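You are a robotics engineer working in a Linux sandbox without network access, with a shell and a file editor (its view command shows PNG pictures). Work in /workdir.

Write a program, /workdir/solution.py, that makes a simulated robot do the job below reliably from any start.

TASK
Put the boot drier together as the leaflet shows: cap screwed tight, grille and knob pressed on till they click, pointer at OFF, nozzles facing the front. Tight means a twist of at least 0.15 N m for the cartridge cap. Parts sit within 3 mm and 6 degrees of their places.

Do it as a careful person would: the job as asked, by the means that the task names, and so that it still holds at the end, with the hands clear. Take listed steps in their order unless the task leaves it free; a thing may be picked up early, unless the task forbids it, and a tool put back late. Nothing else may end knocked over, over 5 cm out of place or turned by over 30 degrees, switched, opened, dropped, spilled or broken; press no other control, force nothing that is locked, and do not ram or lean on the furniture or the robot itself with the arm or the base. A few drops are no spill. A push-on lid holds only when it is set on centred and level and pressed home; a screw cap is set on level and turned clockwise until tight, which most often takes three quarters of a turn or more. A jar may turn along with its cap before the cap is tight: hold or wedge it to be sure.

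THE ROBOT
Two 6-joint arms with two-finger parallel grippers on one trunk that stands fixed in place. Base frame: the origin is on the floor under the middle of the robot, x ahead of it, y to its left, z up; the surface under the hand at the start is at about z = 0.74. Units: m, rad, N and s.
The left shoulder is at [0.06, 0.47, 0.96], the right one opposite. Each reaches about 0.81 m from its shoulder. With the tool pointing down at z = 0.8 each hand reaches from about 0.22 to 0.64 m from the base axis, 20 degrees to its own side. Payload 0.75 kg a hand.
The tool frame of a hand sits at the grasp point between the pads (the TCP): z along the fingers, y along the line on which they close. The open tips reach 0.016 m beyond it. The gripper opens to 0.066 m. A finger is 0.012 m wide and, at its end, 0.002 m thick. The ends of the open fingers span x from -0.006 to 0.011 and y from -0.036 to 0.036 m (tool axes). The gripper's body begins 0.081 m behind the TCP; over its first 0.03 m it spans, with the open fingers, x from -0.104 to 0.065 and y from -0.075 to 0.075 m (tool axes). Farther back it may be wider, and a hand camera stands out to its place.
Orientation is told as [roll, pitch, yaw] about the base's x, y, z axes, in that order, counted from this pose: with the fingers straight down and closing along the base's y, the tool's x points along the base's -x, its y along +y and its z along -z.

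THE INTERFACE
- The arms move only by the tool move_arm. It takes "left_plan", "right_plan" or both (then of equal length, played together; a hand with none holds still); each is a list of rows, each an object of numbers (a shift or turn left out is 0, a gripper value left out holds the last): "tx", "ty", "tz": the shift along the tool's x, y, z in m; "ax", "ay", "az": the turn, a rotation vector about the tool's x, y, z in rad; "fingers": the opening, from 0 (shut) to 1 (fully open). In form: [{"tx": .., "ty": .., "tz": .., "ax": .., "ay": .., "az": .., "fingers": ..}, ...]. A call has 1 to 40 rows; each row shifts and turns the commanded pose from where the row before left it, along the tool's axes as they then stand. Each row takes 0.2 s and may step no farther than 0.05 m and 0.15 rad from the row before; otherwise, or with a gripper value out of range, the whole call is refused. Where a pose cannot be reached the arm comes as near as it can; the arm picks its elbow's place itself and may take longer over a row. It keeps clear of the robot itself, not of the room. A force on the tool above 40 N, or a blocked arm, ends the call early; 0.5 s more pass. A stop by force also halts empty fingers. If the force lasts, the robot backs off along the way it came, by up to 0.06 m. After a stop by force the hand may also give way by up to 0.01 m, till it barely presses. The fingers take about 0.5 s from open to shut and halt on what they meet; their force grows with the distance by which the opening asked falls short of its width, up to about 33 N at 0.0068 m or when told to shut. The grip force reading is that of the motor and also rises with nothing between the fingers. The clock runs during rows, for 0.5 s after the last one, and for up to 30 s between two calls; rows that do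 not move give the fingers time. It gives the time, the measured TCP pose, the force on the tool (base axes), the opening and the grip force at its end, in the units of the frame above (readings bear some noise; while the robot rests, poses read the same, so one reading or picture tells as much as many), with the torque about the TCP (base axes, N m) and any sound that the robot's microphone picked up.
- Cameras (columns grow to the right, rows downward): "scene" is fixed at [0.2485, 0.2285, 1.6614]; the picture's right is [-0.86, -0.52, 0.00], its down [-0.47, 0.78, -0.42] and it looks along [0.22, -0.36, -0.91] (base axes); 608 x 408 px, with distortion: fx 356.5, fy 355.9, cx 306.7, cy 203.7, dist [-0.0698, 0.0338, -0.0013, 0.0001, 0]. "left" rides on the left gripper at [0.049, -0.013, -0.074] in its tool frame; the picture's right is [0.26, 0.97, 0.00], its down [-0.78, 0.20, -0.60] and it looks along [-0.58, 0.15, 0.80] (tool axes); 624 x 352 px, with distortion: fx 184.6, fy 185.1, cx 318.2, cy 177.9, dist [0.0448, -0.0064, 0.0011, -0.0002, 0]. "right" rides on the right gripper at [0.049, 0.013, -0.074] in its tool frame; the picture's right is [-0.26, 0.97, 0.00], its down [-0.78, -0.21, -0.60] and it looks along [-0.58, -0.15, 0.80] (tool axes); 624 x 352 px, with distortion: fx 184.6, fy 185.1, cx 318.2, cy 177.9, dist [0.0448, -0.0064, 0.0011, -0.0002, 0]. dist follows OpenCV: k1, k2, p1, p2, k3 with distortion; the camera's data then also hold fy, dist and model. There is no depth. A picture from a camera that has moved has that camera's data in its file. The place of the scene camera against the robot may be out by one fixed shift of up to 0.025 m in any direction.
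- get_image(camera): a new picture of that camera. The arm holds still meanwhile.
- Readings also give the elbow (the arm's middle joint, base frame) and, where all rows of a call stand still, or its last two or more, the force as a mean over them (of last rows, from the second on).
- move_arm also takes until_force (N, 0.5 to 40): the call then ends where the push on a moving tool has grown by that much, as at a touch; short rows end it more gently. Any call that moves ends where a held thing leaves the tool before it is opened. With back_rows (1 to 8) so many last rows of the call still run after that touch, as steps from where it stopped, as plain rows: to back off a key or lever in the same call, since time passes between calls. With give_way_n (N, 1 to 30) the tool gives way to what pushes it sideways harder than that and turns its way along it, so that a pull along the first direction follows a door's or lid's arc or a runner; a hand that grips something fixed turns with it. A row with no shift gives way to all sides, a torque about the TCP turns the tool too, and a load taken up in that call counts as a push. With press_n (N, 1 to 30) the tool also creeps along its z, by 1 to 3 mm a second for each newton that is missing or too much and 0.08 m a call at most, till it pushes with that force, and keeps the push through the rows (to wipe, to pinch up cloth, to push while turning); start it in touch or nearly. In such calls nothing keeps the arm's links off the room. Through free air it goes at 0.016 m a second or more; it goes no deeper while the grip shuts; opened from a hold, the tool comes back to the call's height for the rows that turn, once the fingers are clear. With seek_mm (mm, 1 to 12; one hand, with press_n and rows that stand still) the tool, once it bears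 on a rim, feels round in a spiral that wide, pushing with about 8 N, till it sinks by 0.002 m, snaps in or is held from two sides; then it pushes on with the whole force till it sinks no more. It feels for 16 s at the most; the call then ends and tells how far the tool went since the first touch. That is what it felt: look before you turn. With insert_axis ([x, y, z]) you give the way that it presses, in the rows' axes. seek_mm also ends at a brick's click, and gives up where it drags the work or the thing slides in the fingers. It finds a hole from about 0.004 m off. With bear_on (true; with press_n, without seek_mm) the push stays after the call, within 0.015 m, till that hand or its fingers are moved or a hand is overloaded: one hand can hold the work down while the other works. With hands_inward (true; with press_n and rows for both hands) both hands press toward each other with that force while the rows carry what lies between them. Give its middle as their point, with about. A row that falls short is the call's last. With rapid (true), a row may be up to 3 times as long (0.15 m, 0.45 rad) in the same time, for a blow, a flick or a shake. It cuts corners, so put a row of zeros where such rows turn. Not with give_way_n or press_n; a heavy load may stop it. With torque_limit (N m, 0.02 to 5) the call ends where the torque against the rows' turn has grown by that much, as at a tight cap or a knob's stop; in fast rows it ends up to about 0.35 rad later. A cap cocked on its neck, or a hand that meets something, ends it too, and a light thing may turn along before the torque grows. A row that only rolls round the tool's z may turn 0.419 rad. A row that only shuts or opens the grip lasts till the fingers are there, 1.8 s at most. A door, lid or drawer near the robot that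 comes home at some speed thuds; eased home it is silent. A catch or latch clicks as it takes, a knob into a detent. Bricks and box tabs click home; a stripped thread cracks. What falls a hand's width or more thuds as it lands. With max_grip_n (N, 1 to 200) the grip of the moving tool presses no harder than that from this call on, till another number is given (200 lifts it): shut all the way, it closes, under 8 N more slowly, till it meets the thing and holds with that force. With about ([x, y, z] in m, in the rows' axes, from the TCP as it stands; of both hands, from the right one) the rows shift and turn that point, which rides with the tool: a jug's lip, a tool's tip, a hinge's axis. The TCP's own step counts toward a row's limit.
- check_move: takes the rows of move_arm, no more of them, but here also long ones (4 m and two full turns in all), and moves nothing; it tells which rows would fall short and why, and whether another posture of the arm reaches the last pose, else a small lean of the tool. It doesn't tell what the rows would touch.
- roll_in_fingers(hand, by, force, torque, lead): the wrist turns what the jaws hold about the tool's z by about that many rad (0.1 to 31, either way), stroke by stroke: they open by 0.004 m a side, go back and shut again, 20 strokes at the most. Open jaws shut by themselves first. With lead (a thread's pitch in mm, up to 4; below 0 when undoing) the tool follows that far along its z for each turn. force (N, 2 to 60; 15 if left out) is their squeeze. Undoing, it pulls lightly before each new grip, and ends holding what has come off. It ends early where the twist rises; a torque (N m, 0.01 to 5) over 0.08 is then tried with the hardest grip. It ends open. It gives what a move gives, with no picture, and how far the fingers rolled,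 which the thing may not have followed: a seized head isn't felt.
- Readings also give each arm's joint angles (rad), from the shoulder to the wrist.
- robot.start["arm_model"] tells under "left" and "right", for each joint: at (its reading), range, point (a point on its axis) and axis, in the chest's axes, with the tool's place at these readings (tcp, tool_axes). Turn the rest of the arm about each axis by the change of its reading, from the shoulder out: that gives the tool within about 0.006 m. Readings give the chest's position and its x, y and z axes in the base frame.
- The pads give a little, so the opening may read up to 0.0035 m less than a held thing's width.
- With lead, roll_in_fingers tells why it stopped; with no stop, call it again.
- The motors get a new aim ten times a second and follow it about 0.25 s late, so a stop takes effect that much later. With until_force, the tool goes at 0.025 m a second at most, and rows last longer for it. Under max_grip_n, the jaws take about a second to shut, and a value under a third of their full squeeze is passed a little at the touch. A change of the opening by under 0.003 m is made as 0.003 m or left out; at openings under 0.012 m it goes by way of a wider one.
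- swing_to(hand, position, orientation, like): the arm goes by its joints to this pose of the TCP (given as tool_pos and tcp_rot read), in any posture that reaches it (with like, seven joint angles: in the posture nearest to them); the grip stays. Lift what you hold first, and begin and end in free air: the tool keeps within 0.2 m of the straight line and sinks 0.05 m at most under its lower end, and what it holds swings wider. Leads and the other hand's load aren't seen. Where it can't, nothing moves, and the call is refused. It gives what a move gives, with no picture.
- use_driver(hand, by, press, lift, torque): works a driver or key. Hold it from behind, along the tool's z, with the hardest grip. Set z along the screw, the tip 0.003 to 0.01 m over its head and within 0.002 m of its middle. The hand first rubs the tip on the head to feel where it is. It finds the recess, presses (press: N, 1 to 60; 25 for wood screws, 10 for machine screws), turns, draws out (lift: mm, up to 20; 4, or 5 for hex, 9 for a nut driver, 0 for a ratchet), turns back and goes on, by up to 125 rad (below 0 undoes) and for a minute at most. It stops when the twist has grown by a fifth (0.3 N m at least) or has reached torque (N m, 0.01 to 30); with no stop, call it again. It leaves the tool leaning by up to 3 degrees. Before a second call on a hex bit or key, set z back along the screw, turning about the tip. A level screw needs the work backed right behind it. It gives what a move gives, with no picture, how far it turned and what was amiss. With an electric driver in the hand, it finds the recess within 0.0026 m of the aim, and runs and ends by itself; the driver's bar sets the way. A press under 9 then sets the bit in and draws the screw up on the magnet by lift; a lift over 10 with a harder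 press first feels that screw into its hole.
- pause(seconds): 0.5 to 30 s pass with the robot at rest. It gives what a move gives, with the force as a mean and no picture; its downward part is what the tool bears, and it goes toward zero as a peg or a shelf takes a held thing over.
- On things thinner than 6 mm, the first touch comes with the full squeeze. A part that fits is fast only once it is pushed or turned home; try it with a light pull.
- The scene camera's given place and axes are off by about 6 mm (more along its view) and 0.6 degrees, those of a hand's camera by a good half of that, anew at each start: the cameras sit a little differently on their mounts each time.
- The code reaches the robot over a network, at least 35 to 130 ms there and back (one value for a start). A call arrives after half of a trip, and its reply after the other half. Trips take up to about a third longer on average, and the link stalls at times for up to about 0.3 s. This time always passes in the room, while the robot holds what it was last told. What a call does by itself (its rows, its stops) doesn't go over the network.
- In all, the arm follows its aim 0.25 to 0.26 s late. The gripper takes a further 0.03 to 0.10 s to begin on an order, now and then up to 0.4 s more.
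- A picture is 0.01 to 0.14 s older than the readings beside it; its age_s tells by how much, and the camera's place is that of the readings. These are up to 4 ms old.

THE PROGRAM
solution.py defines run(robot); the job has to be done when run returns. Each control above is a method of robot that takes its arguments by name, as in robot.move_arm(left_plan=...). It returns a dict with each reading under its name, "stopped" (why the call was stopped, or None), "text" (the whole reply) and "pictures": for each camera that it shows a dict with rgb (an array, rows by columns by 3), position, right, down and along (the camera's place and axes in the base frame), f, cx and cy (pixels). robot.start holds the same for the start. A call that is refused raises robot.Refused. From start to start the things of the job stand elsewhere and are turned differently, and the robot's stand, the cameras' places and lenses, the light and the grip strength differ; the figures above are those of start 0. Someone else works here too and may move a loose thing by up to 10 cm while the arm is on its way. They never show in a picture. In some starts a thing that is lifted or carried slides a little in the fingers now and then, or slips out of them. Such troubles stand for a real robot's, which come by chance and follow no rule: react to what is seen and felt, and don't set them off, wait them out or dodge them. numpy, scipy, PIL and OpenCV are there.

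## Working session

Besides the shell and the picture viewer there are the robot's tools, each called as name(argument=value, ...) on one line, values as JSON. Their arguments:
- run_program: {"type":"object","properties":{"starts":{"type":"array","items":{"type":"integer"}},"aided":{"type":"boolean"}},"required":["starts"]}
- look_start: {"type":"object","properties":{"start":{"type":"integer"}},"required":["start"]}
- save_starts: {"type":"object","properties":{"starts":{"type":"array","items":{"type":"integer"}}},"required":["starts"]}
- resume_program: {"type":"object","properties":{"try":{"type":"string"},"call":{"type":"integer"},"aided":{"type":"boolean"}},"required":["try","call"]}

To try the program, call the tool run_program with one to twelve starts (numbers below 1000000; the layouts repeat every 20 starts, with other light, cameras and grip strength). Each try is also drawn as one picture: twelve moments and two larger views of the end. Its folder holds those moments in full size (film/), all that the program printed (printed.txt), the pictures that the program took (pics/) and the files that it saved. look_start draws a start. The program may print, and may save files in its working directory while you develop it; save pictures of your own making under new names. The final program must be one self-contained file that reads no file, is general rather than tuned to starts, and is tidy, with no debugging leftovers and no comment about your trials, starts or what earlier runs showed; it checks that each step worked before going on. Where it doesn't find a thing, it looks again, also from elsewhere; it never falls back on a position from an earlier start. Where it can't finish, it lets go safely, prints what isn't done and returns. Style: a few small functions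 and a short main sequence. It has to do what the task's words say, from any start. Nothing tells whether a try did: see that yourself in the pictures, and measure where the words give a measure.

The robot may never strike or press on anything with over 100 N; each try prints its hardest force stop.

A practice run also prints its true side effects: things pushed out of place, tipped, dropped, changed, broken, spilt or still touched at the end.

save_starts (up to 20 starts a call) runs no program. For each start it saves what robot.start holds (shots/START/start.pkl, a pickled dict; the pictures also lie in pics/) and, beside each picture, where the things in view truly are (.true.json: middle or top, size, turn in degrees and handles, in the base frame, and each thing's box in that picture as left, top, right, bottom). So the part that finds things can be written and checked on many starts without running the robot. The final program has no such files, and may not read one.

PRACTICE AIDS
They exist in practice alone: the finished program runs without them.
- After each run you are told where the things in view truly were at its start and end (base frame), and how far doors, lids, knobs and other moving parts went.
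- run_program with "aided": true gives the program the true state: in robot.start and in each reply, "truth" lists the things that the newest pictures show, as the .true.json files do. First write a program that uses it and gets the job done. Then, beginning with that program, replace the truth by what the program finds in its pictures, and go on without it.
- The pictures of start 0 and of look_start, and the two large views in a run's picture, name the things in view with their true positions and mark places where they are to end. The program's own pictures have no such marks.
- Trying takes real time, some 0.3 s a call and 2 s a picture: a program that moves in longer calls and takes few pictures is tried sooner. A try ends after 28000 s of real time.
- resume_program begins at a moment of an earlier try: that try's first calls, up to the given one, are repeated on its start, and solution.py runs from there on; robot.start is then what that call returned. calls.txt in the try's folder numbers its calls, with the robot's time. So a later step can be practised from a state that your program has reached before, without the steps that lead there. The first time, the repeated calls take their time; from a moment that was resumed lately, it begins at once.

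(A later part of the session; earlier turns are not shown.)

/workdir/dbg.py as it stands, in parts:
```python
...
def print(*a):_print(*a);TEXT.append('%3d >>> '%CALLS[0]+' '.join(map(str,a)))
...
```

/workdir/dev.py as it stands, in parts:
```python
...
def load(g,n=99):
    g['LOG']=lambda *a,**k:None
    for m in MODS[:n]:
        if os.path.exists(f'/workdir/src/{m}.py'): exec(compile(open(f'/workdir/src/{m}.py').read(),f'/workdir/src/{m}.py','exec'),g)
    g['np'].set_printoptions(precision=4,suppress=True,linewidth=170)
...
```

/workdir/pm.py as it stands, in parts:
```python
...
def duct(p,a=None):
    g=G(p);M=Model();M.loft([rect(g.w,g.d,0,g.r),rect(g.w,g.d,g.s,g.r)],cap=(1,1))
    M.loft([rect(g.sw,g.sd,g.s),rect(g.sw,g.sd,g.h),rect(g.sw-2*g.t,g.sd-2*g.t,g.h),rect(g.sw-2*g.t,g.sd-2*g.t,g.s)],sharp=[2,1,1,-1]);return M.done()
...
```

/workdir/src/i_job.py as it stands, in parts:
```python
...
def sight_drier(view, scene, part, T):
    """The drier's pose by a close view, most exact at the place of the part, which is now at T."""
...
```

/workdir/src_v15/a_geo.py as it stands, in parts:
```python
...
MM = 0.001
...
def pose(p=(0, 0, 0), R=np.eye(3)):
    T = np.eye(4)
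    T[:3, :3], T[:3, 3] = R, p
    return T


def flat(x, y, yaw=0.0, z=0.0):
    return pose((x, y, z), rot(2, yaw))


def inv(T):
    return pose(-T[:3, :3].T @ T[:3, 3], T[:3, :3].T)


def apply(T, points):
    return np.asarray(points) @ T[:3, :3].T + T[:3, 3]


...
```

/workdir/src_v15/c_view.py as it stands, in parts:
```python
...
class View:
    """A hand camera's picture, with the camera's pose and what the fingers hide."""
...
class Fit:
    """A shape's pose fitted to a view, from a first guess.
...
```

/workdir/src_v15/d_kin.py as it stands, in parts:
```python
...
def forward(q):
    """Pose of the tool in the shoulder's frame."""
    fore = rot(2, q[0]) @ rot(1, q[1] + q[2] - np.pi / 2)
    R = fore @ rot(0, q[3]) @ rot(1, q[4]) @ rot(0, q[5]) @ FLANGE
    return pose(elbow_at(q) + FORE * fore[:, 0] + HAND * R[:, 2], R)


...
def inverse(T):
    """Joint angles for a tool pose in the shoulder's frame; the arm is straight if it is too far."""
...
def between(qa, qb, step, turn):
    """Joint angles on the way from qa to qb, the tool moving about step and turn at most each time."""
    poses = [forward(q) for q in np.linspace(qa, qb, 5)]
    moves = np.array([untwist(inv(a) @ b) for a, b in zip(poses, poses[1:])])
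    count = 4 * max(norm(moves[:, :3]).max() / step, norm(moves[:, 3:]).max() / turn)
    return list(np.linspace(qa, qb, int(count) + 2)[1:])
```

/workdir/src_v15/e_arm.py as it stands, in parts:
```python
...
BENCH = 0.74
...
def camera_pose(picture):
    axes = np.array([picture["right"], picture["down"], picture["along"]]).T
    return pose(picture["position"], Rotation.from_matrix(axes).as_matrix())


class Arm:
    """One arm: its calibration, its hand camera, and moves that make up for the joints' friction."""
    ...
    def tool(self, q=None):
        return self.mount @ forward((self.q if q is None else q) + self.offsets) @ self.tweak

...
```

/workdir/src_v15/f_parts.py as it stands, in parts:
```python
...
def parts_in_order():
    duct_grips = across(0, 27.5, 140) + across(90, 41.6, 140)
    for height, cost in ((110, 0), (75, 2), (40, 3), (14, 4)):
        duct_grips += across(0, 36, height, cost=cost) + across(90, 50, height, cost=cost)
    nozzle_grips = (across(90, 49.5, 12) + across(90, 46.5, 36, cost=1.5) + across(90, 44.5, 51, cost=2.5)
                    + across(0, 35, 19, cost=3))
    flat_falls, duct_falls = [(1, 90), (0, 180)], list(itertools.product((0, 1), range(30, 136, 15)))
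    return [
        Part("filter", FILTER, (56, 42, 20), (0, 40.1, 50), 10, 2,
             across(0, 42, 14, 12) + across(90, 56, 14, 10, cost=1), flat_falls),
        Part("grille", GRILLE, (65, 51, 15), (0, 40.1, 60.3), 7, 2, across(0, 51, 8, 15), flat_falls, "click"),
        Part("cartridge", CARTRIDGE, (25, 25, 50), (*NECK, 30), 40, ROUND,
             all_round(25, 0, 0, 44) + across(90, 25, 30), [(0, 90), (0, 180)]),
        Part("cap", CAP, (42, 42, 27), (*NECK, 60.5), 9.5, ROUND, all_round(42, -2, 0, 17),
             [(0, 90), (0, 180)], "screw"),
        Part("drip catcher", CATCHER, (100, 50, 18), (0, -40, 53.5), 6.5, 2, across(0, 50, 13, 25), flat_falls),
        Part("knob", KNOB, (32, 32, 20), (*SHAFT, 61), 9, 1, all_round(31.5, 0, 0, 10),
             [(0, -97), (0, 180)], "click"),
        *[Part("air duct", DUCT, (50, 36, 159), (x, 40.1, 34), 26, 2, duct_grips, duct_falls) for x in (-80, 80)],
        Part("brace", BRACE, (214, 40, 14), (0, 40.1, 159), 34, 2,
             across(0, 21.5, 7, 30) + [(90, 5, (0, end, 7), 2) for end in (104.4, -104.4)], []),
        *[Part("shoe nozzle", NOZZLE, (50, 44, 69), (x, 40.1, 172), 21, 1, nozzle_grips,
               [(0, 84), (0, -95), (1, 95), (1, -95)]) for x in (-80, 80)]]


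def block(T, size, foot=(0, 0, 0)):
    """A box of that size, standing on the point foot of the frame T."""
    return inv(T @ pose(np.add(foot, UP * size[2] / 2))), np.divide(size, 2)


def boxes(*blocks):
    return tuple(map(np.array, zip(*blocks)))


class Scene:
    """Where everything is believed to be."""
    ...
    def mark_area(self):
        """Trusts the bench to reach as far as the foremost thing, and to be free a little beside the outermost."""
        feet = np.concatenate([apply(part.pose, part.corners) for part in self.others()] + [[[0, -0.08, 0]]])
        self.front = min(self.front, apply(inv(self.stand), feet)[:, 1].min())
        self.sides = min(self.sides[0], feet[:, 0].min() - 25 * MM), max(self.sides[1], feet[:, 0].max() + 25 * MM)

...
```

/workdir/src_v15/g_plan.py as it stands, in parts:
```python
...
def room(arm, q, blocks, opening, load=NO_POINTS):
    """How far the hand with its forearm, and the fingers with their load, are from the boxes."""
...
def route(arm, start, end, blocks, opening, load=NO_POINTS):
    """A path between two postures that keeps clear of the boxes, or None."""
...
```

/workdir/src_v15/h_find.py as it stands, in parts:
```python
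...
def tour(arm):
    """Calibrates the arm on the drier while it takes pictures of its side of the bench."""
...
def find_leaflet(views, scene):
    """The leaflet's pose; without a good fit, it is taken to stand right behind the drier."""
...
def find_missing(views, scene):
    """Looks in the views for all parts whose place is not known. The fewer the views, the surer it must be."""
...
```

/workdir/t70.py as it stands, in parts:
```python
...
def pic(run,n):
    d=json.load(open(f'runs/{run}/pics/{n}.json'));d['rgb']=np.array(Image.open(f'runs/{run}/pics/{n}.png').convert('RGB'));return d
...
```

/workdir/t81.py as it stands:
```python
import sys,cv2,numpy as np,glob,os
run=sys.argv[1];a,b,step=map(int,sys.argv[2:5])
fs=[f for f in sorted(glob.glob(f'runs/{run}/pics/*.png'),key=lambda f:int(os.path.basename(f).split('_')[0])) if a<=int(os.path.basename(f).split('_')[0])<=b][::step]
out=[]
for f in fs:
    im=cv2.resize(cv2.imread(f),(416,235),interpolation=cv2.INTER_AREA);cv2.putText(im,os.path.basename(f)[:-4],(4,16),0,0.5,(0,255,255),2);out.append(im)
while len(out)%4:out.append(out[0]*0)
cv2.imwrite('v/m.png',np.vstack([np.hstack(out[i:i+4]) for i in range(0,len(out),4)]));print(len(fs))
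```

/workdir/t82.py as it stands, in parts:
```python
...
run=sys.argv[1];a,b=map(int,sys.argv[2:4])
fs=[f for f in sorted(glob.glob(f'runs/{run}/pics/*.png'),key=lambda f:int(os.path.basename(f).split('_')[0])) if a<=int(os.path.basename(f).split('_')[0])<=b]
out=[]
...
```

View /workdir/v/m.png

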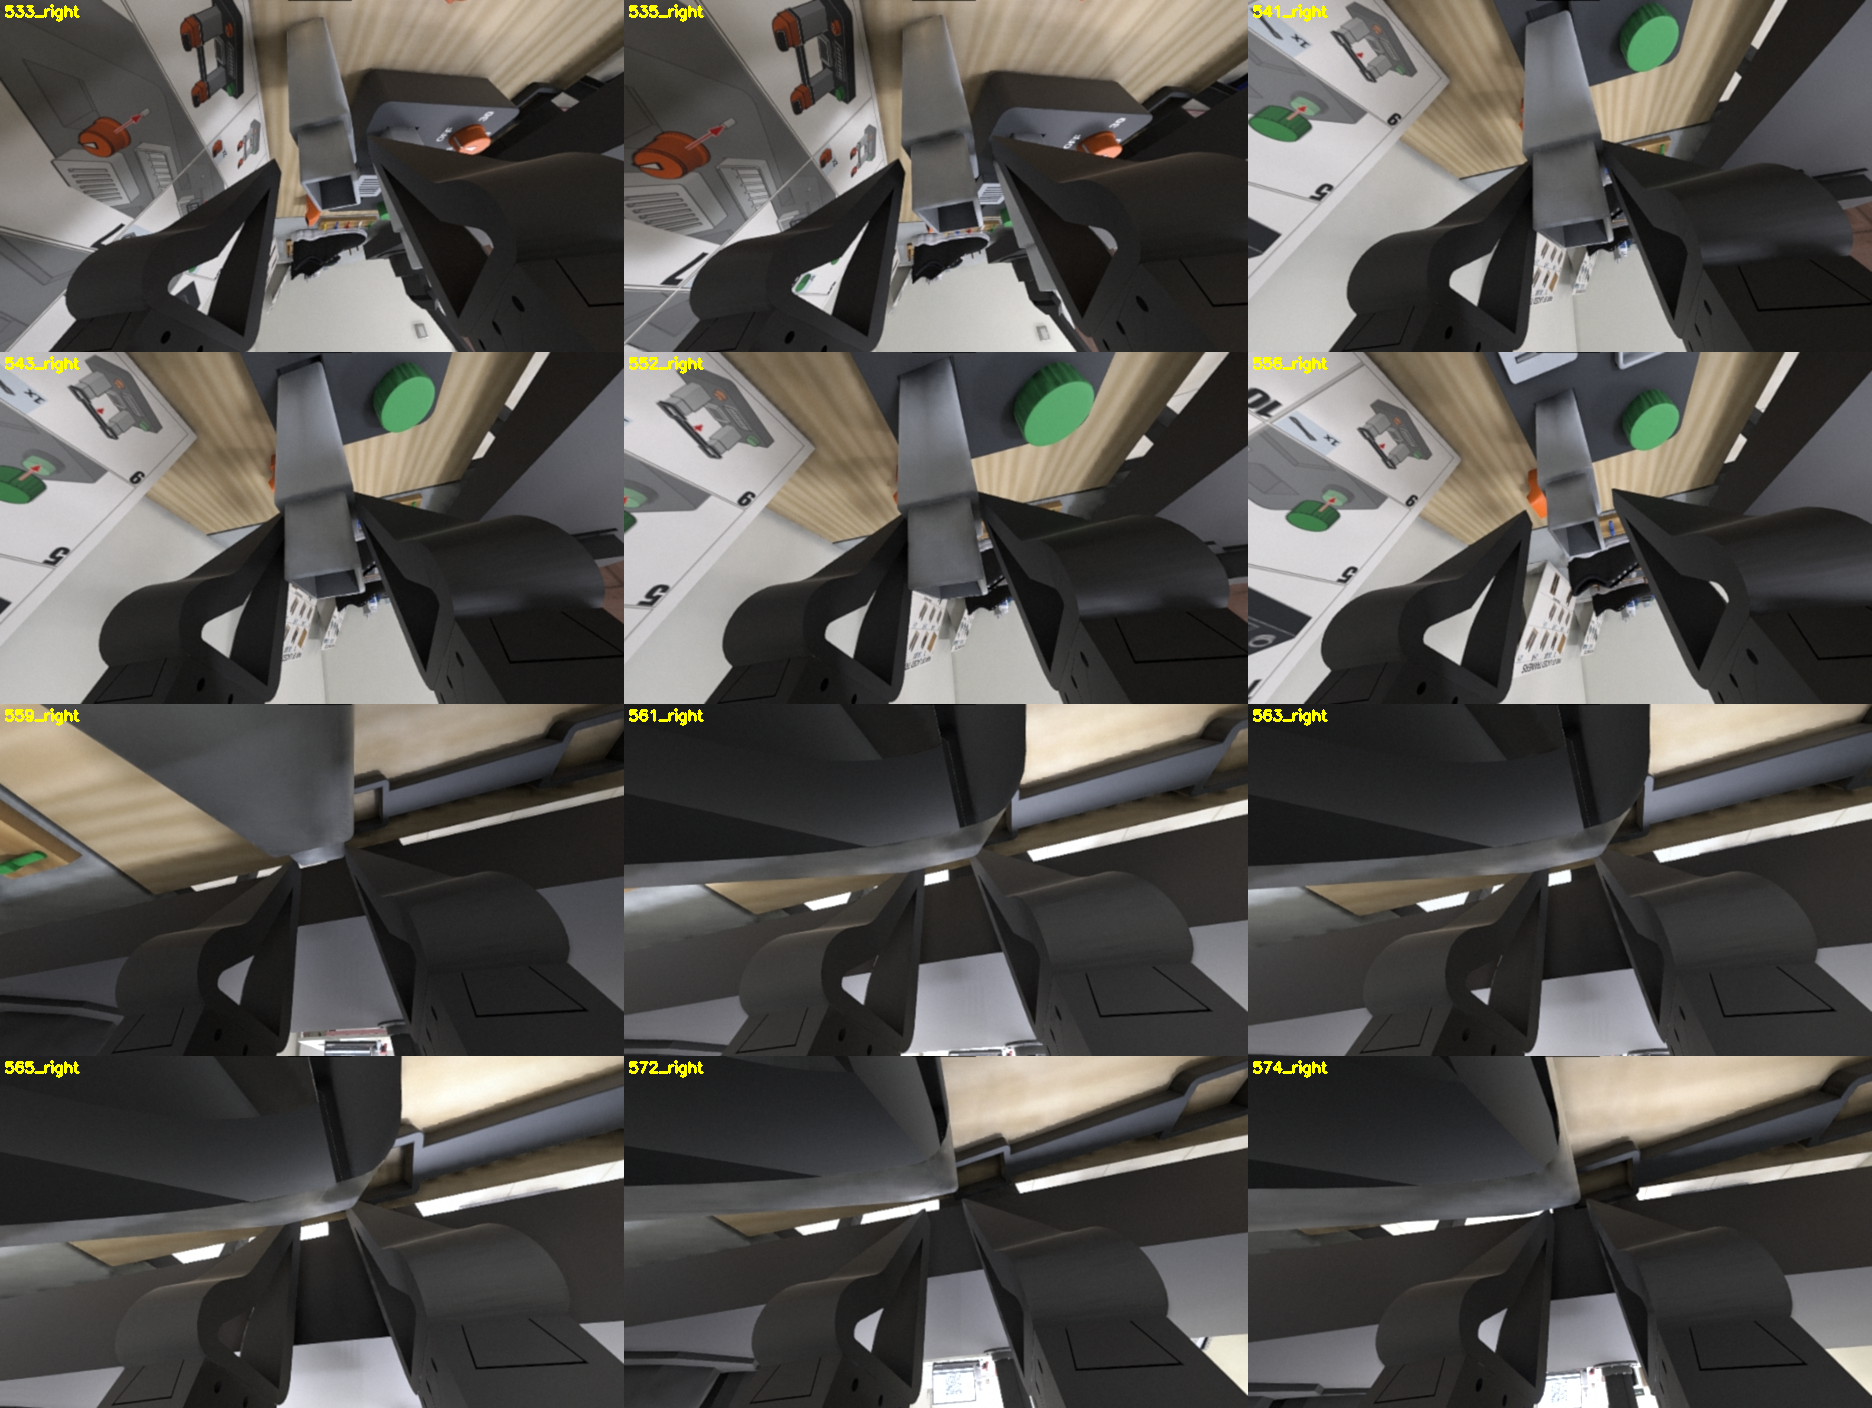

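```bash
cd /workdir; cat src/h_find*; cat src/d_kin*; cat dev.py | head -80
```

```text
# ---------------------------------------------------------------- finding the drier

LOOSE = [20 * MM] * 3 + [0.1] * 3


def facing(x, y, yaw, lean, height=0.24):
    """A tool pose at that height from which the point x, y of the bench is in good view.

    At yaw 0 the camera looks to the back; angles are in degrees.
    """
    R = rot(2, (90 + yaw) * DEG) @ rot(1, -lean * DEG) @ DOWN
    return pose(np.array([x, y, 0]) + R[:, 2] * height / R[2, 2], R)


def search_drier(view, around, reach, turn):
    """The drier's best fit within so much of a pose; None if it is not in view."""
    guesses = [around @ flat(0, 0, yaw) for yaw in span(turn, 4 * DEG)]
    shifts = lattice(span(reach, 5 * MM), span(reach, 5 * MM), span(15 * MM, 15 * MM))
    likely = likely_poses([view], BASE, guesses, shifts, keep=6, blur=2.5, cull=reach < 0.06)
    fit = best_fit(view, BASE, likely, LOOSE, reaches=(8, 6, 4, 3, 2, 2))
    return fit if fit.score > 0.5 and fit.count > 120 else None


def first_sight(arm):
    """Looks for the drier ahead of the robot, and moves the arm's frame onto it."""
    for x, y, turn in ((0.42, 0, 12), (0.34, 0, 12), (0.5, 0, 24), (0.42, 0.12, 44), (0.42, -0.12, 44)):
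        ahead = flat(x, y, -90 * DEG)
        arm.follow([arm.joints(ahead @ facing(-0.13 * arm.side, -0.01, -10 * arm.side, 5, 0.33))])
        picture = arm.picture()
        fit = search_drier(arm.view(picture), ahead, 0.13, turn * DEG)
        if fit:
            camera = inv(fit.pose) @ arm.view(picture).camera
            arm.mount = inv(flat(*fit.pose[:2, 3], yaw_of(fit.pose))) @ arm.mount
            return picture, (arm.q, camera, fit.weight)
    raise Trouble("the drier's base is not to be seen")


def tour(arm):
    """Calibrates the arm on the drier while it takes pictures of its side of the bench."""
    picture, sighting = first_sight(arm)
    shots, sightings = [(picture, arm.q)], [sighting]
    arm.calibrate(sightings)
    for x, y, yaw, lean in ((0.1, -0.1, 0, -5), (0.2, -0.05, 40, 0), (0.2, 0.03, 90, 5), (0.03, 0.13, 55, 18),
                            (0.18, 0.14, 0, 8), (0.15, 0.02, -60, -10)):
        T = facing(-x * arm.side, y, -yaw * arm.side, lean)
        q = lifted(arm.joints(T), 0)
        arm.follow([q])
        shots.append((arm.picture(), arm.q))
        view = arm.view(*shots[-1])
        fit = search_drier(view, np.eye(4), 0.04, 4 * DEG)
        if fit:
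            sightings.append((arm.q, inv(fit.pose) @ view.camera, fit.weight))
            arm.calibrate(sightings)
    sightings = []
    for picture, q in shots:
        view = arm.view(picture, q)
        fit = Fit(view, BASE, np.eye(4), LOOSE, reaches=(5, 3, 2, 2))
        if fit.score > 0.6 and fit.count > 120:
            sightings.append((q, inv(fit.pose) @ view.camera, fit.weight))
    arm.calibrate(sightings)
    bench = lattice(span(0.3, 0.01), span(0.15, 0.01), [0])
    views = [arm.view(*shot) for shot in shots]
    arm.wood = np.median(np.concatenate([view.lookup(view.hue(), bench[view.sees(bench, DECK)]) for view in views]), 0)
    return [arm.view(*shot) for shot in shots]


# ---------------------------------------------------------------- finding the parts

CELL = 4 * MM
LAYER = 10 * MM
AREA = span(0.4, CELL), np.arange(-0.24, 0.3, CELL)


def surest(finds):
    return max(finds, key=lambda find: find[0], default=(0, None))


def best_views(views, shape, T, screens, count):
    """The views that show most of the shape at T."""
    points = apply(T, shape.a[::max(1, len(shape.a) // 40)])
    worth = [view.sees(points, screens).mean() / norm(points.mean(0) - view.camera[:3, 3]) for view in views]
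    return [views[k] for k in np.argsort(worth)[::-1][:count] if worth[k] > 0]


def agreement(views, shape, T, slack, screens, pivot=np.eye(4), reaches=(3, 2, 2)):
    """How well the shape at T fits the views, from 0 to 1, and its pose by all of them."""
    fits = [Fit(view, shape, T, slack, screens, reaches, pivot) for view in views]
    worth = np.array([fit.score * fit.count for fit in fits])
    step = worth @ [untwist(inv(T) @ fit.pose) for fit in fits] / (worth.sum() + 1e-9) if fits else np.zeros(6)
    return worth.sum() / (sum(fit.count for fit in fits) + 8), T @ twist(step)


def find_leaflet(views, scene):
    """The leaflet's pose; without a good fit, it is taken to stand right behind the drier."""
    screens, middle = scene.screens(), flat(0, 0.19)
    views = best_views(views, LEAFLET, middle, screens, 6)
    likely = likely_poses(views, LEAFLET, [middle @ flat(0, 0, yaw) for yaw in span(9 * DEG, 3 * DEG)],
                          lattice(span(0.2, 8 * MM), span(0.08, 6 * MM), [0]), screens, blur=3, cull=False)
    score, T = surest(agreement(views, LEAFLET, T, [6 * MM, 6 * MM, MM, 0.003, 0.003, 0.03], screens) for T in likely)
    LOG('leaflet %.2f' % score, T[:2, 3] * 1000)  #D
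    return T if score > 0.36 else flat(0, 0.13)


def colour_space(views, scene):
    """For every cell above the bench, how grey, green and orange it looks from all sides."""
    cells = lattice(*AREA, np.arange(17) * LAYER).astype(np.float32)
    total, count = 0, 0.3
    for view in views:
        behind = view.shows(apply(inv(view.camera), apply(scene.drier, DECK)))
        vivid = view.colour_maps().max(2, initial=0, where=[False, True, True])
        weight = view.clear() * np.maximum(1 - behind, vivid)
        image = np.dstack([view.colour_maps() * weight[..., None], weight])
        seen = in_batches(lambda some: view.lookup(image, some), cells, 20000)
        total, count = total + seen[:, :3], count + seen[:, 3:]
    return (total / count).reshape(len(AREA[0]), len(AREA[1]), -1, 3)


def coloured_like(space, part, rest):
    """For every place on the bench: how well the part, resting so, matches the colours, and at which turn."""
    body, ways = apply(rest, part.shape.samples(48)), circle(1, 0, n=16)
    half = np.abs(body).max(0) + 12 * MM
    rim = np.clip(ways * half * 1.25, -half, half)
    points, weights = np.r_[body, rim], np.r_[np.full(len(body), 0.6 / len(body)), np.full(len(rim), -0.4 / len(rim))]
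    padded = np.pad(space[..., part.shape.colour], [(40, 40), (40, 40), (0, 0)])
    yaws, (nx, ny) = part.yaws(rest), space.shape[:2]
    merit = np.zeros((len(yaws), nx, ny), np.float32)
    for layer, yaw in zip(merit, yaws):
        for (i, j, k), weight in zip(np.rint(points @ rot(2, yaw).T / [CELL, CELL, LAYER]).astype(int), weights):
            layer += weight * padded[40 + i:40 + i + nx, 40 + j:40 + j + ny, np.clip(k, 0, space.shape[2] - 1)]
    return merit.max(0).ravel(), yaws[merit.argmax(0)].ravel()


def match(views, part, T, rest, screens):
    """How well the part, resting so near T, fits the views, and its pose; it may be aslant, but not sunk in."""
    lowest = part.middle(T)[2] - (4 if on_drier(T) else 8) * MM
    for _ in range(2 * (on_drier(T) or not upright(T))):
        _, T = agreement(views, part.shape, T, [4 * MM] * 3 + [0.1] * 3, screens, inv(rest), (6, 4, 3, 2))
    score, T = agreement(views, part.shape, T, [2 * MM, 2 * MM, MM, 0.005, 0.005, 0.1], screens, inv(rest))
    return score * (part.middle(T)[2] > lowest and apply(T, part.shape.triangles)[..., 2].min() > -7 * MM), T


def find_on_bench(views, space, scene, part, rest):
    """How sure it is that the part rests so on a free piece of the bench, and its likeliest pose there."""
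    places, screens = lattice(*AREA, [0]), scene.screens(part)
    merit, yaws = coloured_like(space, part, rest)
    merit[scene.elbow_room(places, part) < part.size.min() / 2 - 4 * MM] = -1
    long = np.abs(apply(rest, part.corners)[:, :2]).max() > 0.07
    turns = lattice(span(6 * DEG, 2 * DEG), [0, np.pi]).sum(1) if long else part.yaws(rest)
    best, shifts = (0, None), lattice(*[span(12 * MM, 2 * MM)] * 2, [0])
    for _ in range(8):
        k = merit.argmax()
        if 0.4 + merit[k] > max(0.5, best[0] + 0.35):
            guesses = [flat(*places[k, :2], yaws[k] + turn) @ rest for turn in turns]
            near = best_views(views, part.shape, guesses[0], screens, 4)
            for T in likely_poses(near, part.shape, guesses, shifts, screens, keep=2):
                score, T = match(near, part, T, rest, screens)
                best = surest([best, (score * min(1, 0.4 + merit[k]) * (1 if abs(T[0, 3]) < 0.34 else 0.7), T)])
        merit[norm(places - places[k]) < 25 * MM] = -1
    return best


def colour_at(views, colour, places, screens):
    """How much each place shows that colour in the views that see it, from -1 to 1."""
    seen = np.array([view.sees(places, screens) for view in views])
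    likeness = [view.lookup(cv2.blur(view.colour_maps()[..., colour], (5, 5)), places) for view in views]
    return (seen * likeness).sum(0) / np.maximum(seen.sum(0), 1)


def find_among(views, scene, part, guesses, shifts, rest=np.eye(4)):
    """How sure it is that the part is at one of the guesses, shifted in one of these ways, and its pose."""
    screens, crown = scene.screens(part), part.middle(guesses[0]) + UP * 0.7 * part.middle(rest)[2]
    shifts = shifts[colour_at(views, part.shape.colour, crown + shifts, screens) > 0]
    if not len(shifts):
        return 0, None
    amid = np.median(shifts, 0)
    guesses = [pose(amid) @ T for T in guesses]
    near = best_views(views, part.shape, guesses[0], screens, 4)
    likely = likely_poses(near, part.shape, guesses, shifts - amid, keep=8, blur=2.5, cull=False)
    return surest(match(near, part, T, rest, screens) for T in likely)


def plausible(part, T):
    """Whether a fair match will do: not so for a plain underside, nor for a duct far from where it fell."""
    return T[2, 2] > -0.9 and (part.shape is not DUCT or norm((part.middle(T) - part.lost_at)[:2]) < 0.25)


def find_fallen(views, space, scene, part):
    """Finds of a lost part as it may have fallen: into its place, or any way up on whatever is near."""
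    home, spots = scene.drier @ part.place, lattice(*[span(0.17, 4 * MM)] * 2, [0]) + part.lost_at * [1, 1, 0]
    spots = spots[norm((spots - part.lost_at)[:, :2]) < 0.17]
    spots[:, 2] = scene.ground(spots)
    sunk = lattice(*[span(6 * MM, 2 * MM)] * 2, np.arange(0, part.depth + 3 * MM, 2 * MM))
    finds = [find_among(views, scene, part, [home], sunk)] if norm((home[:3, 3] - part.lost_at)[:2]) < 0.1 else []
    for rest in part.rests:
        guesses = [flat(0, 0, yaw) @ rest for yaw in part.yaws(rest)[::1 + (part.shape is DUCT)]]
        before_leaflet = apply(inv(scene.leaflet), spots)[:, 1] < part.middle(rest)[2] / 2 - 20 * MM
        finds.append(surest((0.9 * score, T) for score, T in (
            find_among(views, scene, part, guesses, spots[before_leaflet], rest),
            find_on_bench(views, space, scene, part, rest)) if score > 0.72 or score and plausible(part, T)))
    return finds


def best_way_up(views, scene, part, T, finds):
    """Of the finds at the place of T, the pose that accounts for the most edges."""
    def evidence(other):
        fits = [Fit(view, part.shape, other, [2 * MM] * 3 + [0.02] * 3, screens, (3, 2, 2)) for view in near]
        LOG('    way up', (other[:3, 2] * 100).round(), [(round(fit.score, 2), fit.count) for fit in fits])  #D
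        return sum(fit.count * (fit.score - 0.4) for fit in fits)

    screens = scene.screens(part)
    near = best_views(views, part.shape, T, screens, 4)
    rivals = [other for score, other in finds if score and norm(part.middle(other) - part.middle(T)) < 15 * MM]
    if part.shape is DUCT and not upright(T):  # its wide stretch fits just as well end for end
        rivals.append(T @ pose(UP * 125.2 * MM, rot(0, np.pi)))
    return max(rivals, key=evidence)


def find_missing(views, scene):
    """Looks in the views for all parts whose place is not known. The fewer the views, the surer it must be."""
    space, needed = colour_space(views, scene), max(0.47, 0.7 - 0.03 * len(views))
    for part in sorted(scene.parts, key=lambda part: -part.size.prod()):
        if part.pose is None:
            finds = [find_on_bench(views, space, scene, part, np.eye(4))]
            if part.lost_at is not None and (finds[0][0] < needed or part.lost_at[2] > 5 * MM):
                finds += find_fallen(views, space, scene, part)
            score, T = surest(finds)
            if score > needed:
                part.pose, part.lost_at = best_way_up(views, scene, part, T, finds), None
            T = T if part.pose is None else part.pose  #D
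            LOG('  find', part.name, '%.2f' % score, T is not None and np.r_[part.middle(T) * 1000, T[:3, 2] * 100].round(), (np.array([f[0] for f in finds]) * 100).astype(int), pic=T is not None and len(finds) > 1 and (views[-1], part, T, 'find'))  #D

# ---------------------------------------------------------------- an arm's joints

LIMITS = np.array([[-3.05, -1.81, 0.04, -3.05, 0.0, -3.05], [3.05, 1.22, 3.1, 3.05, 2.19, 3.05]])
UPPER, CRANK, FORE, HAND = 0.30584, 0.1958, 0.3, 0.1998  # link lengths; the upper arm is cranked
FLANGE = rot(1, np.pi / 2)


def forward(q):
    """Pose of the tool in the shoulder's frame."""
    fore = rot(2, q[0]) @ rot(1, q[1] + q[2] - np.pi / 2)
    R = fore @ rot(0, q[3]) @ rot(1, q[4]) @ rot(0, q[5]) @ FLANGE
    return pose(elbow_at(q) + FORE * fore[:, 0] + HAND * R[:, 2], R)


def elbow_at(q):
    return UPPER * (rot(2, q[0]) @ rot(1, q[1] + CRANK))[:, 2]


def inverse(T):
    """Joint angles for a tool pose in the shoulder's frame; the arm is straight if it is too far."""
    wrist = T[:3, 3] - HAND * T[:3, 2]
    bend = np.arccos(np.clip((wrist @ wrist - UPPER ** 2 - FORE ** 2) / (2 * UPPER * FORE), -1, 1))
    waist = np.arctan2(wrist[1], wrist[0])
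    upper = np.arctan2(norm(wrist[:2]), wrist[2]) - np.arctan2(FORE * np.sin(bend), UPPER + FORE * np.cos(bend))
    R = (rot(2, waist) @ rot(1, upper + bend - np.pi / 2)).T @ T[:3, :3] @ FLANGE.T
    return np.array([waist, upper - CRANK, bend + CRANK, np.arctan2(R[1, 0], -R[2, 0]),
                     np.arccos(np.clip(R[0, 0], -1, 1)), np.arctan2(R[0, 1], R[0, 2])])


def rows_through(poses):
    """Rows for move_arm that lead from the first of the poses through the others."""
    return [dict(zip(("tx", "ty", "tz", "ax", "ay", "az"), untwist(inv(a) @ b).tolist()))
            for a, b in zip(poses, poses[1:])]


def between(qa, qb, step, turn):
    """Joint angles on the way from qa to qb, the tool moving about step and turn at most each time."""
    poses = [forward(q) for q in np.linspace(qa, qb, 5)]
    moves = np.array([untwist(inv(a) @ b) for a, b in zip(poses, poses[1:])])
    count = 4 * max(norm(moves[:, :3]).max() / step, norm(moves[:, 3:]).max() / turn)
    return list(np.linspace(qa, qb, int(count) + 2)[1:])
import pickle,time,sys,glob,json,os,re
MODS=['a_geo','b_shapes','c_view','d_kin','e_arm','f_parts','g_plan','h_find','i_job']
def load(g,n=99):
    g['LOG']=lambda *a,**k:None
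    for m in MODS[:n]:
        if os.path.exists(f'/workdir/src/{m}.py'): exec(compile(open(f'/workdir/src/{m}.py').read(),f'/workdir/src/{m}.py','exec'),g)
    g['np'].set_printoptions(precision=4,suppress=True,linewidth=170)
def build(n,extra):
    s=''.join(open(f'/workdir/src/{m}.py').read().rstrip('\n')+'\n\n' for m in MODS[:n])
    if not extra:s=''.join(l for l in s.splitlines(True) if not l.rstrip().endswith('#D')).rstrip('\n')+'\n'
    for e in extra: s+='\n'+open('/workdir/'+e).read()
    open('/workdir/solution.py','w').write(s)
if __name__=='__main__': build(int(sys.argv[1]),sys.argv[2:])
```

save_starts(starts=[328])

```text
shots/328: start.pkl, pics/000_scene.true.json, pics/000_right.true.json, pics/000_left.true.json
```

```bash
cd /workdir; ls runs/048_start328/pics/*.png | xargs -n1 basename | sort -n | head -24 | tr '\n' ' '; python3 - <<'E'
import glob,os
L=[l.split() for l in open('/workdir/runs/048_start328/calls.txt')]
g=[l for l in L if l[3]=='get_image']
fs=sorted([os.path.basename(f) for f in glob.glob('/workdir/runs/048_start328/pics/*.png') if not os.path.basename(f).startswith('000')],key=lambda f:int(f.split('_')[0]))
print(len(g),len(fs))
for a,b in zip(g,fs):
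    if 535<=int(b.split('_')[0])<=595:print(a,b)
E
```

```text
000_left.png 000_right.png 000_scene.png 006_left.png 008_left.png 011_left.png 013_left.png 016_left.png 018_left.png 021_left.png 025_right.png 027_right.png 030_right.png 032_right.png 035_right.png 037_right.png 040_right.png 045_left.png 048_left.png 051_left.png 055_left.png 059_left.png 063_left.png 065_left.png 311 311
['484', '1081.7', 's', 'get_image'] 535_right.png
['490', '1093.1', 's', 'get_image'] 541_right.png
['492', '1095.6', 's', 'get_image'] 543_right.png
['500', '1126.2', 's', 'get_image'] 552_right.png
['504', '1132.3', 's', 'get_image'] 556_right.png
['507', '1149.1', 's', 'get_image'] 559_right.png
['509', '1151.5', 's', 'get_image'] 561_right.png
['511', '1154.0', 's', 'get_image'] 563_right.png
['513', '1156.3', 's', 'get_image'] 565_right.png
['519', '1175.9', 's', 'get_image'] 572_right.png
['521', '1178.4', 's', 'get_image'] 574_right.png
['527', '1195.8', 's', 'get_image'] 580_right.png
['529', '1198.0', 's', 'get_image'] 582_right.png
['531', '1200.2', 's', 'get_image'] 584_right.png
['533', '1202.1', 's', 'get_image'] 586_right.png
['540', '1218.3', 's', 'get_image'] 593_right.png
```

```bash
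cd /workdir; cat > t83.py <<'E'
# offline survey from a clean run's pictures
from dev import *
load(globals(),9)
from t70 import pic
def replay(run,start):
    S=pickle.load(open(f'shots/{start}/start.pkl','rb'))
    names=sorted([os.path.basename(f)[:-4] for f in glob.glob(f'runs/{run}/pics/*.png') if not os.path.basename(f).startswith('000')],key=lambda f:int(f.split('_')[0]))
    class R: start=S
    class A(Arm):
        def __init__(s,hand):
            Arm.__init__(s,R,hand);s.told=inv(s.shoulder@forward(s.q))@camera_pose(S['pictures'][hand]);s.names=[n for n in names if n.endswith(hand)]
        def follow(s,*a,**k):pass
        def at(s,n):
            P=pic(run,n);s.q=inverse(inv(s.shoulder)@camera_pose(P)@inv(s.told));return P
        def picture(s):return s.at(s.names.pop(0))
    arms=[A('left'),A('right')];scene=Scene();views=[]
    for a in arms:views+=tour(a)
    front = np.mean([apply(arm.mount @ inv(arm.shoulder), [0.165, 0, BENCH]) for arm in arms], 0)
    scene.stand = flat(*front[:2], np.arctan2(*(arms[1].mount - arms[0].mount)[1::-1, 3]))
    scene.leaflet = find_leaflet(views, scene);find_missing(views,scene);scene.mark_area()
    return arms,scene
if __name__=='__main__':
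    arms,scene=replay('048_start328',328)
    for p in scene.parts:
        print(p.name,None if p.pose is None else p.pose[:3,3])
        if p.name not in('brace','shoe nozzle'):p.pose=p.place;p.fitted=True
    a=arms[1];a.at('556_right');q0=a.q;a.at('559_right');q1=a.q
    pickle.dump(dict(a={k:v for k,v in a.__dict__.items() if k not in('robot',)},q0=q0,q1=q1,scene={k:v for k,v in scene.__dict__.items() if k!='parts'},poses=[(p.pose,p.fitted) for p in scene.parts]),open('p328.pkl','wb'))
E
time python3 t83.py
cat > t84.py <<'E'
from dev import *
load(globals(),9)
D=pickle.load(open('p328.pkl','rb'));a=object.__new__(Arm);a.__dict__.update(D['a']);scene=Scene();scene.__dict__.update(D['scene'])
for p,(T,f) in zip(scene.parts,D['poses']):p.pose,p.fitted=T,f
q0,q1=D['q0'],D['q1'];print(q0,q1);op=0.0375
blocks=scene.blocks();duct=scene.parts[6];db=boxes(block(duct.pose,duct.size))
path=route(a,q0,q1,blocks,op);print(len(path))
q=q0
for g in path:
    print('leg',g)
    for x in between(q,g,15*MM,0.1):print(a.tool(x)[:3,3]*1000,np.array(room(a,x,blocks,op))*1000,np.array(room(a,x,db,op))*1000)
    q=g
E
python3 t84.py
```

```text
filter [-0.2393 -0.1562  0.    ]
grille [-0.229  -0.0399 -0.    ]
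cartridge [-0.2701  0.1803  0.    ]
cap [-0.2704  0.0442  0.    ]
drip catcher [ 0.2044 -0.0427 -0.0002]
knob [ 0.2235 -0.1624  0.    ]
air duct [0.0445 0.1382 0.0004]
air duct [ 0.1715  0.1316 -0.    ]
brace [ 0.0246 -0.1539 -0.    ]
shoe nozzle [-0.1881  0.0992 -0.0002]
shoe nozzle [0.2191 0.0566 0.    ]
[ 0.8633  0.7511  0.8644  0.2905  1.2653 -0.7329] [ 1.2006  0.8111  1.0483  0.1926  1.3239 -1.9858]
3
leg [ 0.8633  0.6989  0.7588  0.2801  1.4168 -0.6873]
[-57.64    39.9737 210.7971] [40.     0.443] [40.     0.443]
[-56.2039  38.7288 222.8521] [40.     11.5976] [40.     11.5976]
[-54.489   37.3154 234.8702] [40.     23.6795] [40.     23.6795]
[-52.4967  35.7337 246.842 ] [40.     35.7812] [40.     35.7812]
[-50.2286  33.9839 258.7583] [40. 40.] [40. 40.]
leg [ 1.2006  0.8111  1.0483  0.1926  1.3239 -1.9858]
[-55.1448  24.4735 248.8963] [40.     38.0072] [40.     38.0072]
[-59.7178  14.7816 239.0779] [40.     28.5156] [40.     28.5156]
[-63.9415   4.921  229.3075] [40.     19.0345] [40.     19.0345]
[-67.8101  -5.0953 219.5892] [40.     10.9805] [40.     10.9805]
[-71.3181 -15.2542 209.9273] [40.     13.3889] [40.     13.3889]
[-74.4607 -25.5422 200.326 ] [40.     17.4382] [40.     17.4382]
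[-77.2334 -35.946  190.7895] [40.     21.4221] [40.     21.4221]
[-79.6322 -46.4518 181.3217] [40.     25.6977] [40.     25.6977]
[-81.6537 -57.0458 171.9269] [40.     31.0366] [40.     31.0366]
[-83.2947 -67.7139 162.609 ] [37.8324 38.264 ] [37.8324 38.264 ]
[-84.5527 -78.442  153.3721] [38.4316 40.    ] [38.4316 40.    ]
[-85.4258 -89.216  144.2202] [40. 40.] [40. 40.]
[ -85.9123 -100.0213  135.1573] [40. 40.] [40. 40.]
[ -86.0112 -110.8437  126.1873] [40. 40.] [40. 40.]
[ -85.7221 -121.6685  117.3142] [40.    36.971] [40.    36.971]
[ -85.0449 -132.4811  108.5419] [40.     29.1547] [40.     29.1547]
[ -83.9802 -143.2669   99.8745] [40.     21.5369] [40.     21.5369]
leg [ 1.2006  0.8111  1.0483  0.1926  1.3239 -1.9858]
[ -83.9802 -143.2669   99.8745] [40.     21.5369] [40.     21.5369]
real	0m27.704s
user	0m27.369s
sys	0m0.420s
```

```bash
cd /workdir; cp -r src src_v15b; cat dbg.py; cat src/c_view* | sed -n '95,200p'; ls runs/*/log.pkl | wc -l; ls runs | tail -45 | tr '\n' ' '
```

```text
import pickle,time
CALLS=[0];PICS=[];TEXT=[];TRUE={};T0=time.time()
np.set_printoptions(precision=1,suppress=True,linewidth=170)
def fm(T):x=untwist(T);return np.r_[x[:3]*1000,x[3:]/DEG].round(1)
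def LOG(*a,pic=None):
    if pic:
        v,p,T,tag=pic;PICS.append(dict(tag=tag,name=p.name,pic=v.picture,cam=v.camera,fingers=v.fingers,T=T,call=CALLS[0]));a+=('#%d'%(len(PICS)-1),)
    TEXT.append('%3d '%CALLS[0]+' '.join(map(str,a)))
def DUMP(arms,scene):
    open('log.txt','w').write('\n'.join(TEXT)+'\n')
    st=[{k:v for k,v in a.__dict__.items() if k in('mount','offsets','tweak','eye','wood','hand','shoulder')} for a in arms]
    pickle.dump(PICS,open('log.pkl','wb'));pickle.dump((st,scene.drier,scene.leaflet,scene.stand,START),open('state.pkl','wb'))
    pickle.dump(SNAPS,open('snap.pkl','wb'))
    print('calls',CALLS[0],'real %.0f s'%(time.time()-T0),'cpu %.0f'%time.process_time(),'MB',__import__('resource').getrusage(0).ru_maxrss//1024)
START=[];SNAPS={}
def SNAP(arms,scene):
    A=[{k:v for k,v in a.__dict__.items() if k not in('robot','reply','part','grip')} for a in arms]
    for a,d in zip(arms,A):d['part']=a.part and scene.parts.index(a.part);d['gripd']=a.grip and dict(a.grip.__dict__)
    SNAPS[CALLS[0]]=pickle.loads(pickle.dumps(dict(arms=A,scene={k:v for k,v in scene.__dict__.items() if k!='parts'},parts=[{k:getattr(p,k) for k in('pose','place','fitted','lost_at','failed')} for p in scene.parts])))
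_print=print
def print(*a):_print(*a);TEXT.append('%3d >>> '%CALLS[0]+' '.join(map(str,a)))
class Spy:
    def __init__(s,r):s.r=r;s.start=r.start;s.Refused=r.Refused
    def __getattr__(s,n):
        def f(**kw):
            r=getattr(s.r,n)(**kw);CALLS[0]+=1
            if n!='get_image':
                x=[l for l in r['text'].split('\n') if 'out of reach' in l or not l.startswith(('t:','left','right','chest','stops so far'))]
                if x:LOG('      [%s]'%n,' / '.join(x)[:300])
            return r
        return f
VIEWS=[]
def SEARCH(v,arms,scene):
    SNAP(arms,scene);VIEWS.append(dict(call=CALLS[0],pic=v.picture,cam=v.camera,fingers=v.fingers,wood=v.wood));pickle.dump(VIEWS,open('views.pkl','wb'))
def BIAS(arm,seat):return seat

    def bordering(self, colour):
        """Map that is 1 where the edge of a thing of that colour may lie."""
        if ("border", colour) not in self.maps:
            coloured = (self.likeness()[colour] > -0.5) | (colour == GREY)
            self.maps["border", colour] = cv2.dilate(coloured.astype(np.uint8), np.ones((5, 5), np.uint8))
        return self.maps["border", colour]

    def edge_maps(self, blur):
        """For eight directions, how much each pixel looks like an edge that runs that way."""
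        if blur not in self.maps:
            gx, gy = (cv2.Sobel(self.image, cv2.CV_32F, k, 1 - k) / 8 for k in (1, 0))
            xx, xy, yy = (gx * gx).mean(2), (gx * gy).mean(2), (gy * gy).mean(2)
            strength, angle = trust(np.sqrt(xx + yy)) * self.clear(), np.arctan2(2 * xy, xx - yy) / 2
            layers = [(strength * np.cos(angle - k * np.pi / 8) ** 8).astype(np.float32) for k in range(8)]
            layers = [cv2.GaussianBlur(m, (0, 0), blur) - cv2.GaussianBlur(m, (0, 0), 10) for m in layers]
            self.maps[blur] = (layers * self.clear()).astype(np.float16)
        return self.maps[blur]

    def edge_points(self, shape, T, screens=NO_TRIANGLES, step=2.5, cull=True):
        """Points on the shape's edges that show, in its own frame, and their normals in the picture."""
        to_eye = apply(inv(T), self.camera[:3, 3]) - (shape.a + shape.b) / 2
        one, other = ((face * to_eye).sum(1) > 0 for face in (shape.face_a, shape.face_b))
        shows = np.where(shape.kind == VALLEY, one & other, (shape.kind == RIDGE) | (one != other))
        a, along = shape.a[shows], (shape.b - shape.a)[shows]
        count = np.minimum(norm(self.pixels(apply(T, a + along)) - self.pixels(apply(T, a))), 400) / step
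        ends = np.r_[0, np.cumsum(count)]
        marks = np.arange(0.5, ends[-1])
        k = np.searchsorted(ends, marks) - 1
        points, along = a[k] + along[k] * ((marks - ends[k]) / count[k])[:, None], along[k]
        placed, own = apply(T, points), apply(T, shape.triangles)
        keep = (self.sees(placed, np.concatenate([screens, own])) if cull
                else ~hidden(self.camera[:3, 3], placed, own))
        points, along = points[keep], along[keep]
        tangent = self.pixels(apply(T, points + 1e-3 * along)) - self.pixels(apply(T, points))
        return points, tangent[:, ::-1] * [-1, 1] / (norm(tangent)[:, None] + 1e-12)

    def edges_near(self, uv, normal, reach, colour):
        """Distance along each normal to the likeliest edge of that colour within reach, and that edge's weight."""
        def along(image, aside=0.0):
            at = uv[:, None] + normal[:, None] * s[:, None] + aside * (normal[:, None, ::-1] * [1, -1])
            return cv2.remap(image, at.astype(np.float32), None, cv2.INTER_CUBIC, borderMode=cv2.BORDER_REPLICATE)

        s = np.arange(-reach - 1, reach + 1.01, 0.5)
        profile = sum(along(self.image, aside) for aside in (-1.2, 0, 1.2)) / 3
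        possible = along(self.bordering(colour))[:, 2:-2] > 0
        slope = np.sqrt(((profile[:, 2:] - profile[:, :-2]) ** 2).mean(2))
        left, mid, right, s = slope[:, :-2], slope[:, 1:-1], slope[:, 2:], s[2:-2]
        merit = (possible & (mid >= left) & (mid > right)) * np.sqrt(mid) * np.exp(-0.5 * (s / (0.7 * reach)) ** 2)
        best, found = (np.arange(len(uv)), merit.argmax(1)), merit.max(1) > 0
        nudge = 0.25 * (left - right)[best] / np.minimum((left - 2 * mid + right)[best], -1e-9)
        return (s[best[1]] + nudge) * found, trust(mid[best]) * found


class Fit:
    """A shape's pose fitted to a view, from a first guess.

    slack is how far the pose may plausibly lie from the expected one: three shifts and three
    turns along the axes of the frame pivot (given in the shape's frame).
    """

    def __init__(self, view, shape, guess, slack, screens=NO_TRIANGLES, reaches=(4, 3, 2, 2),
                 pivot=np.eye(4), expected=None):
        home = (guess if expected is None else expected) @ pivot
        frame, prior = guess @ pivot, 1 / np.square(slack)
        self.pose, self.score, self.count, self.weight = guess, 0.0, 0, np.zeros((6, 6))
        for reach in reaches:
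            points, normal = view.edge_points(shape, frame @ inv(pivot), screens)
            if len(points) < 12:
                return
            points = apply(inv(pivot), points)
            uv = view.pixels(apply(frame, points))
            distance, weight = view.edges_near(uv, normal, reach, shape.colour)
            moved = [view.pixels(apply(frame @ twist(x), points)) for x in np.eye(6) * 1e-5]
            slopes = ((moved - uv) * normal).sum(2).T / 1e-5
            off, step = untwist(inv(home) @ frame), np.zeros(6)
            for _ in range(5):
                w = weight / (1 + ((distance - slopes @ step) / (0.3 * reach)) ** 2) ** 2
                information = slopes.T @ (w[:, None] * slopes)
                step = np.linalg.solve(information + np.diag(prior), slopes.T @ (w * distance) - prior * off)
            frame = frame @ twist(step)
        self.pose, self.count, self.weight = frame @ inv(pivot), len(points), information
        self.score = float((weight * np.exp(-0.5 * ((distance - slopes @ step) / 0.6) ** 2)).mean())


def likely_poses(views, shape, guesses, shifts, screens=NO_TRIANGLES, keep=4, blur=1.5, cull=True):
    """The guesses, each shifted in every given way, that best match the pictures' edges."""
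    ranked = []
    for T in guesses:
        merit = np.zeros(len(shifts))
        for view in views:
            points, normal = view.edge_points(shape, T, screens, 4, cull)
            way = np.rint(np.arctan2(normal[:, 1], normal[:, 0]) * 8 / np.pi).astype(int) % 8
            maps, placed = view.edge_maps(blur), apply(T, points)
            merit += in_batches(lambda some: view.lookup(maps, placed + some[:, None], way).sum(1, float), shifts, 100)
        for _ in range(max(2, keep // len(guesses))):
            shift = shifts[merit.argmax()]
            ranked.append((merit.max(), pose(shift) @ T))
            merit[norm(shifts - shift) < 3.5 * MM] = -np.inf
    return [T for _, T in sorted(ranked, key=lambda r: -r[0])[:keep]]


def best_fit(view, shape, guesses, slack, screens=NO_TRIANGLES, **options):
    fits = [Fit(view, shape, T, slack, screens, **options) for T in guesses]
    return max(fits, key=lambda fit: fit.score * fit.count ** 0.5)

44
041_start297 042_start300 042_start301 042_start302 042_start303 042_start304 042_start305 042_start306 042_start307 042_start308 042_start309 043_start310 043_start311 043_start312 043_start313 043_start314 043_start315 043_start316 043_start317 043_start318 043_start319 044_start312 045_start301 045_start306 045_start312 045_start315 046_start302 046_start307 046_start310 046_start316 047_start303 047_start308 047_start310 047_start312 047_start317 048_start320 048_start321 048_start322 048_start323 048_start324 048_start325 048_start326 048_start327 048_start328 048_start329 
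```

```bash
cd /workdir; cat > t85.py <<'E'
from dev import *
load(globals(),9)
def check(view,scene,part,T):
    D=sight_drier(view,scene,part,T);out=[]
    for d in scene.parts[6:8]:
        screens=np.concatenate([apply(T,part.shape.triangles),scene.screens(d,part)])
        f=Fit(view,d.shape,D@d.place,[MM]*3+[0.015]*3,screens);out.append('%.2f %3d'%(f.score,f.count))
    return out
def mk():
    scene=Scene()
    for p in scene.parts[:8]:p.pose,p.fitted=p.place,True
    return scene
if __name__=='__main__':
  for f in sorted(glob.glob('runs/*/log.pkl'))[-26:]:
    P=pickle.load(open(f,'rb'));row=[]
    for k,p in enumerate(P):
        if p['name']=='brace' and p['tag'] in('held','after') and p['T'][2,3]>0.15:
            scene=mk();v=View(p['pic'],p['cam'],p['fingers']);row.append(p['tag'][0]+str(check(v,scene,scene.parts[8],p['T'])))
    print(f.split('/')[1],*row,flush=True)
E
time python3 t85.py; python3 t81.py 048_start328 632 720 1
```

```text
24Traceback (most recent call last):
  File "/workdir/t85.py", line 18, in <module>
    scene=mk();v=View(p['pic'],p['cam'],p['fingers']);row.append(p['tag'][0]+str(check(v,scene,scene.parts[8],p['T'])))
                                                                                 ~~~~~^^^^^^^^^^^^^^^^^^^^^^^^^^^^^^^
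  File "/workdir/t85.py", line 4, in check
    D=sight_drier(view,scene,part,T);out=[]
  File "/workdir/src/i_job.py", line 132, in sight_drier
    LOG('   drier %.2f %d' % (fit.score, fit.count), fm(inv(scene.drier @ about) @ fit.pose @ about))  #D
                                                     ^^
NameError: name 'fm' is not defined. Did you mean: 'f'?

real	0m1.541s
user	0m1.583s
sys	0m0.140s
```

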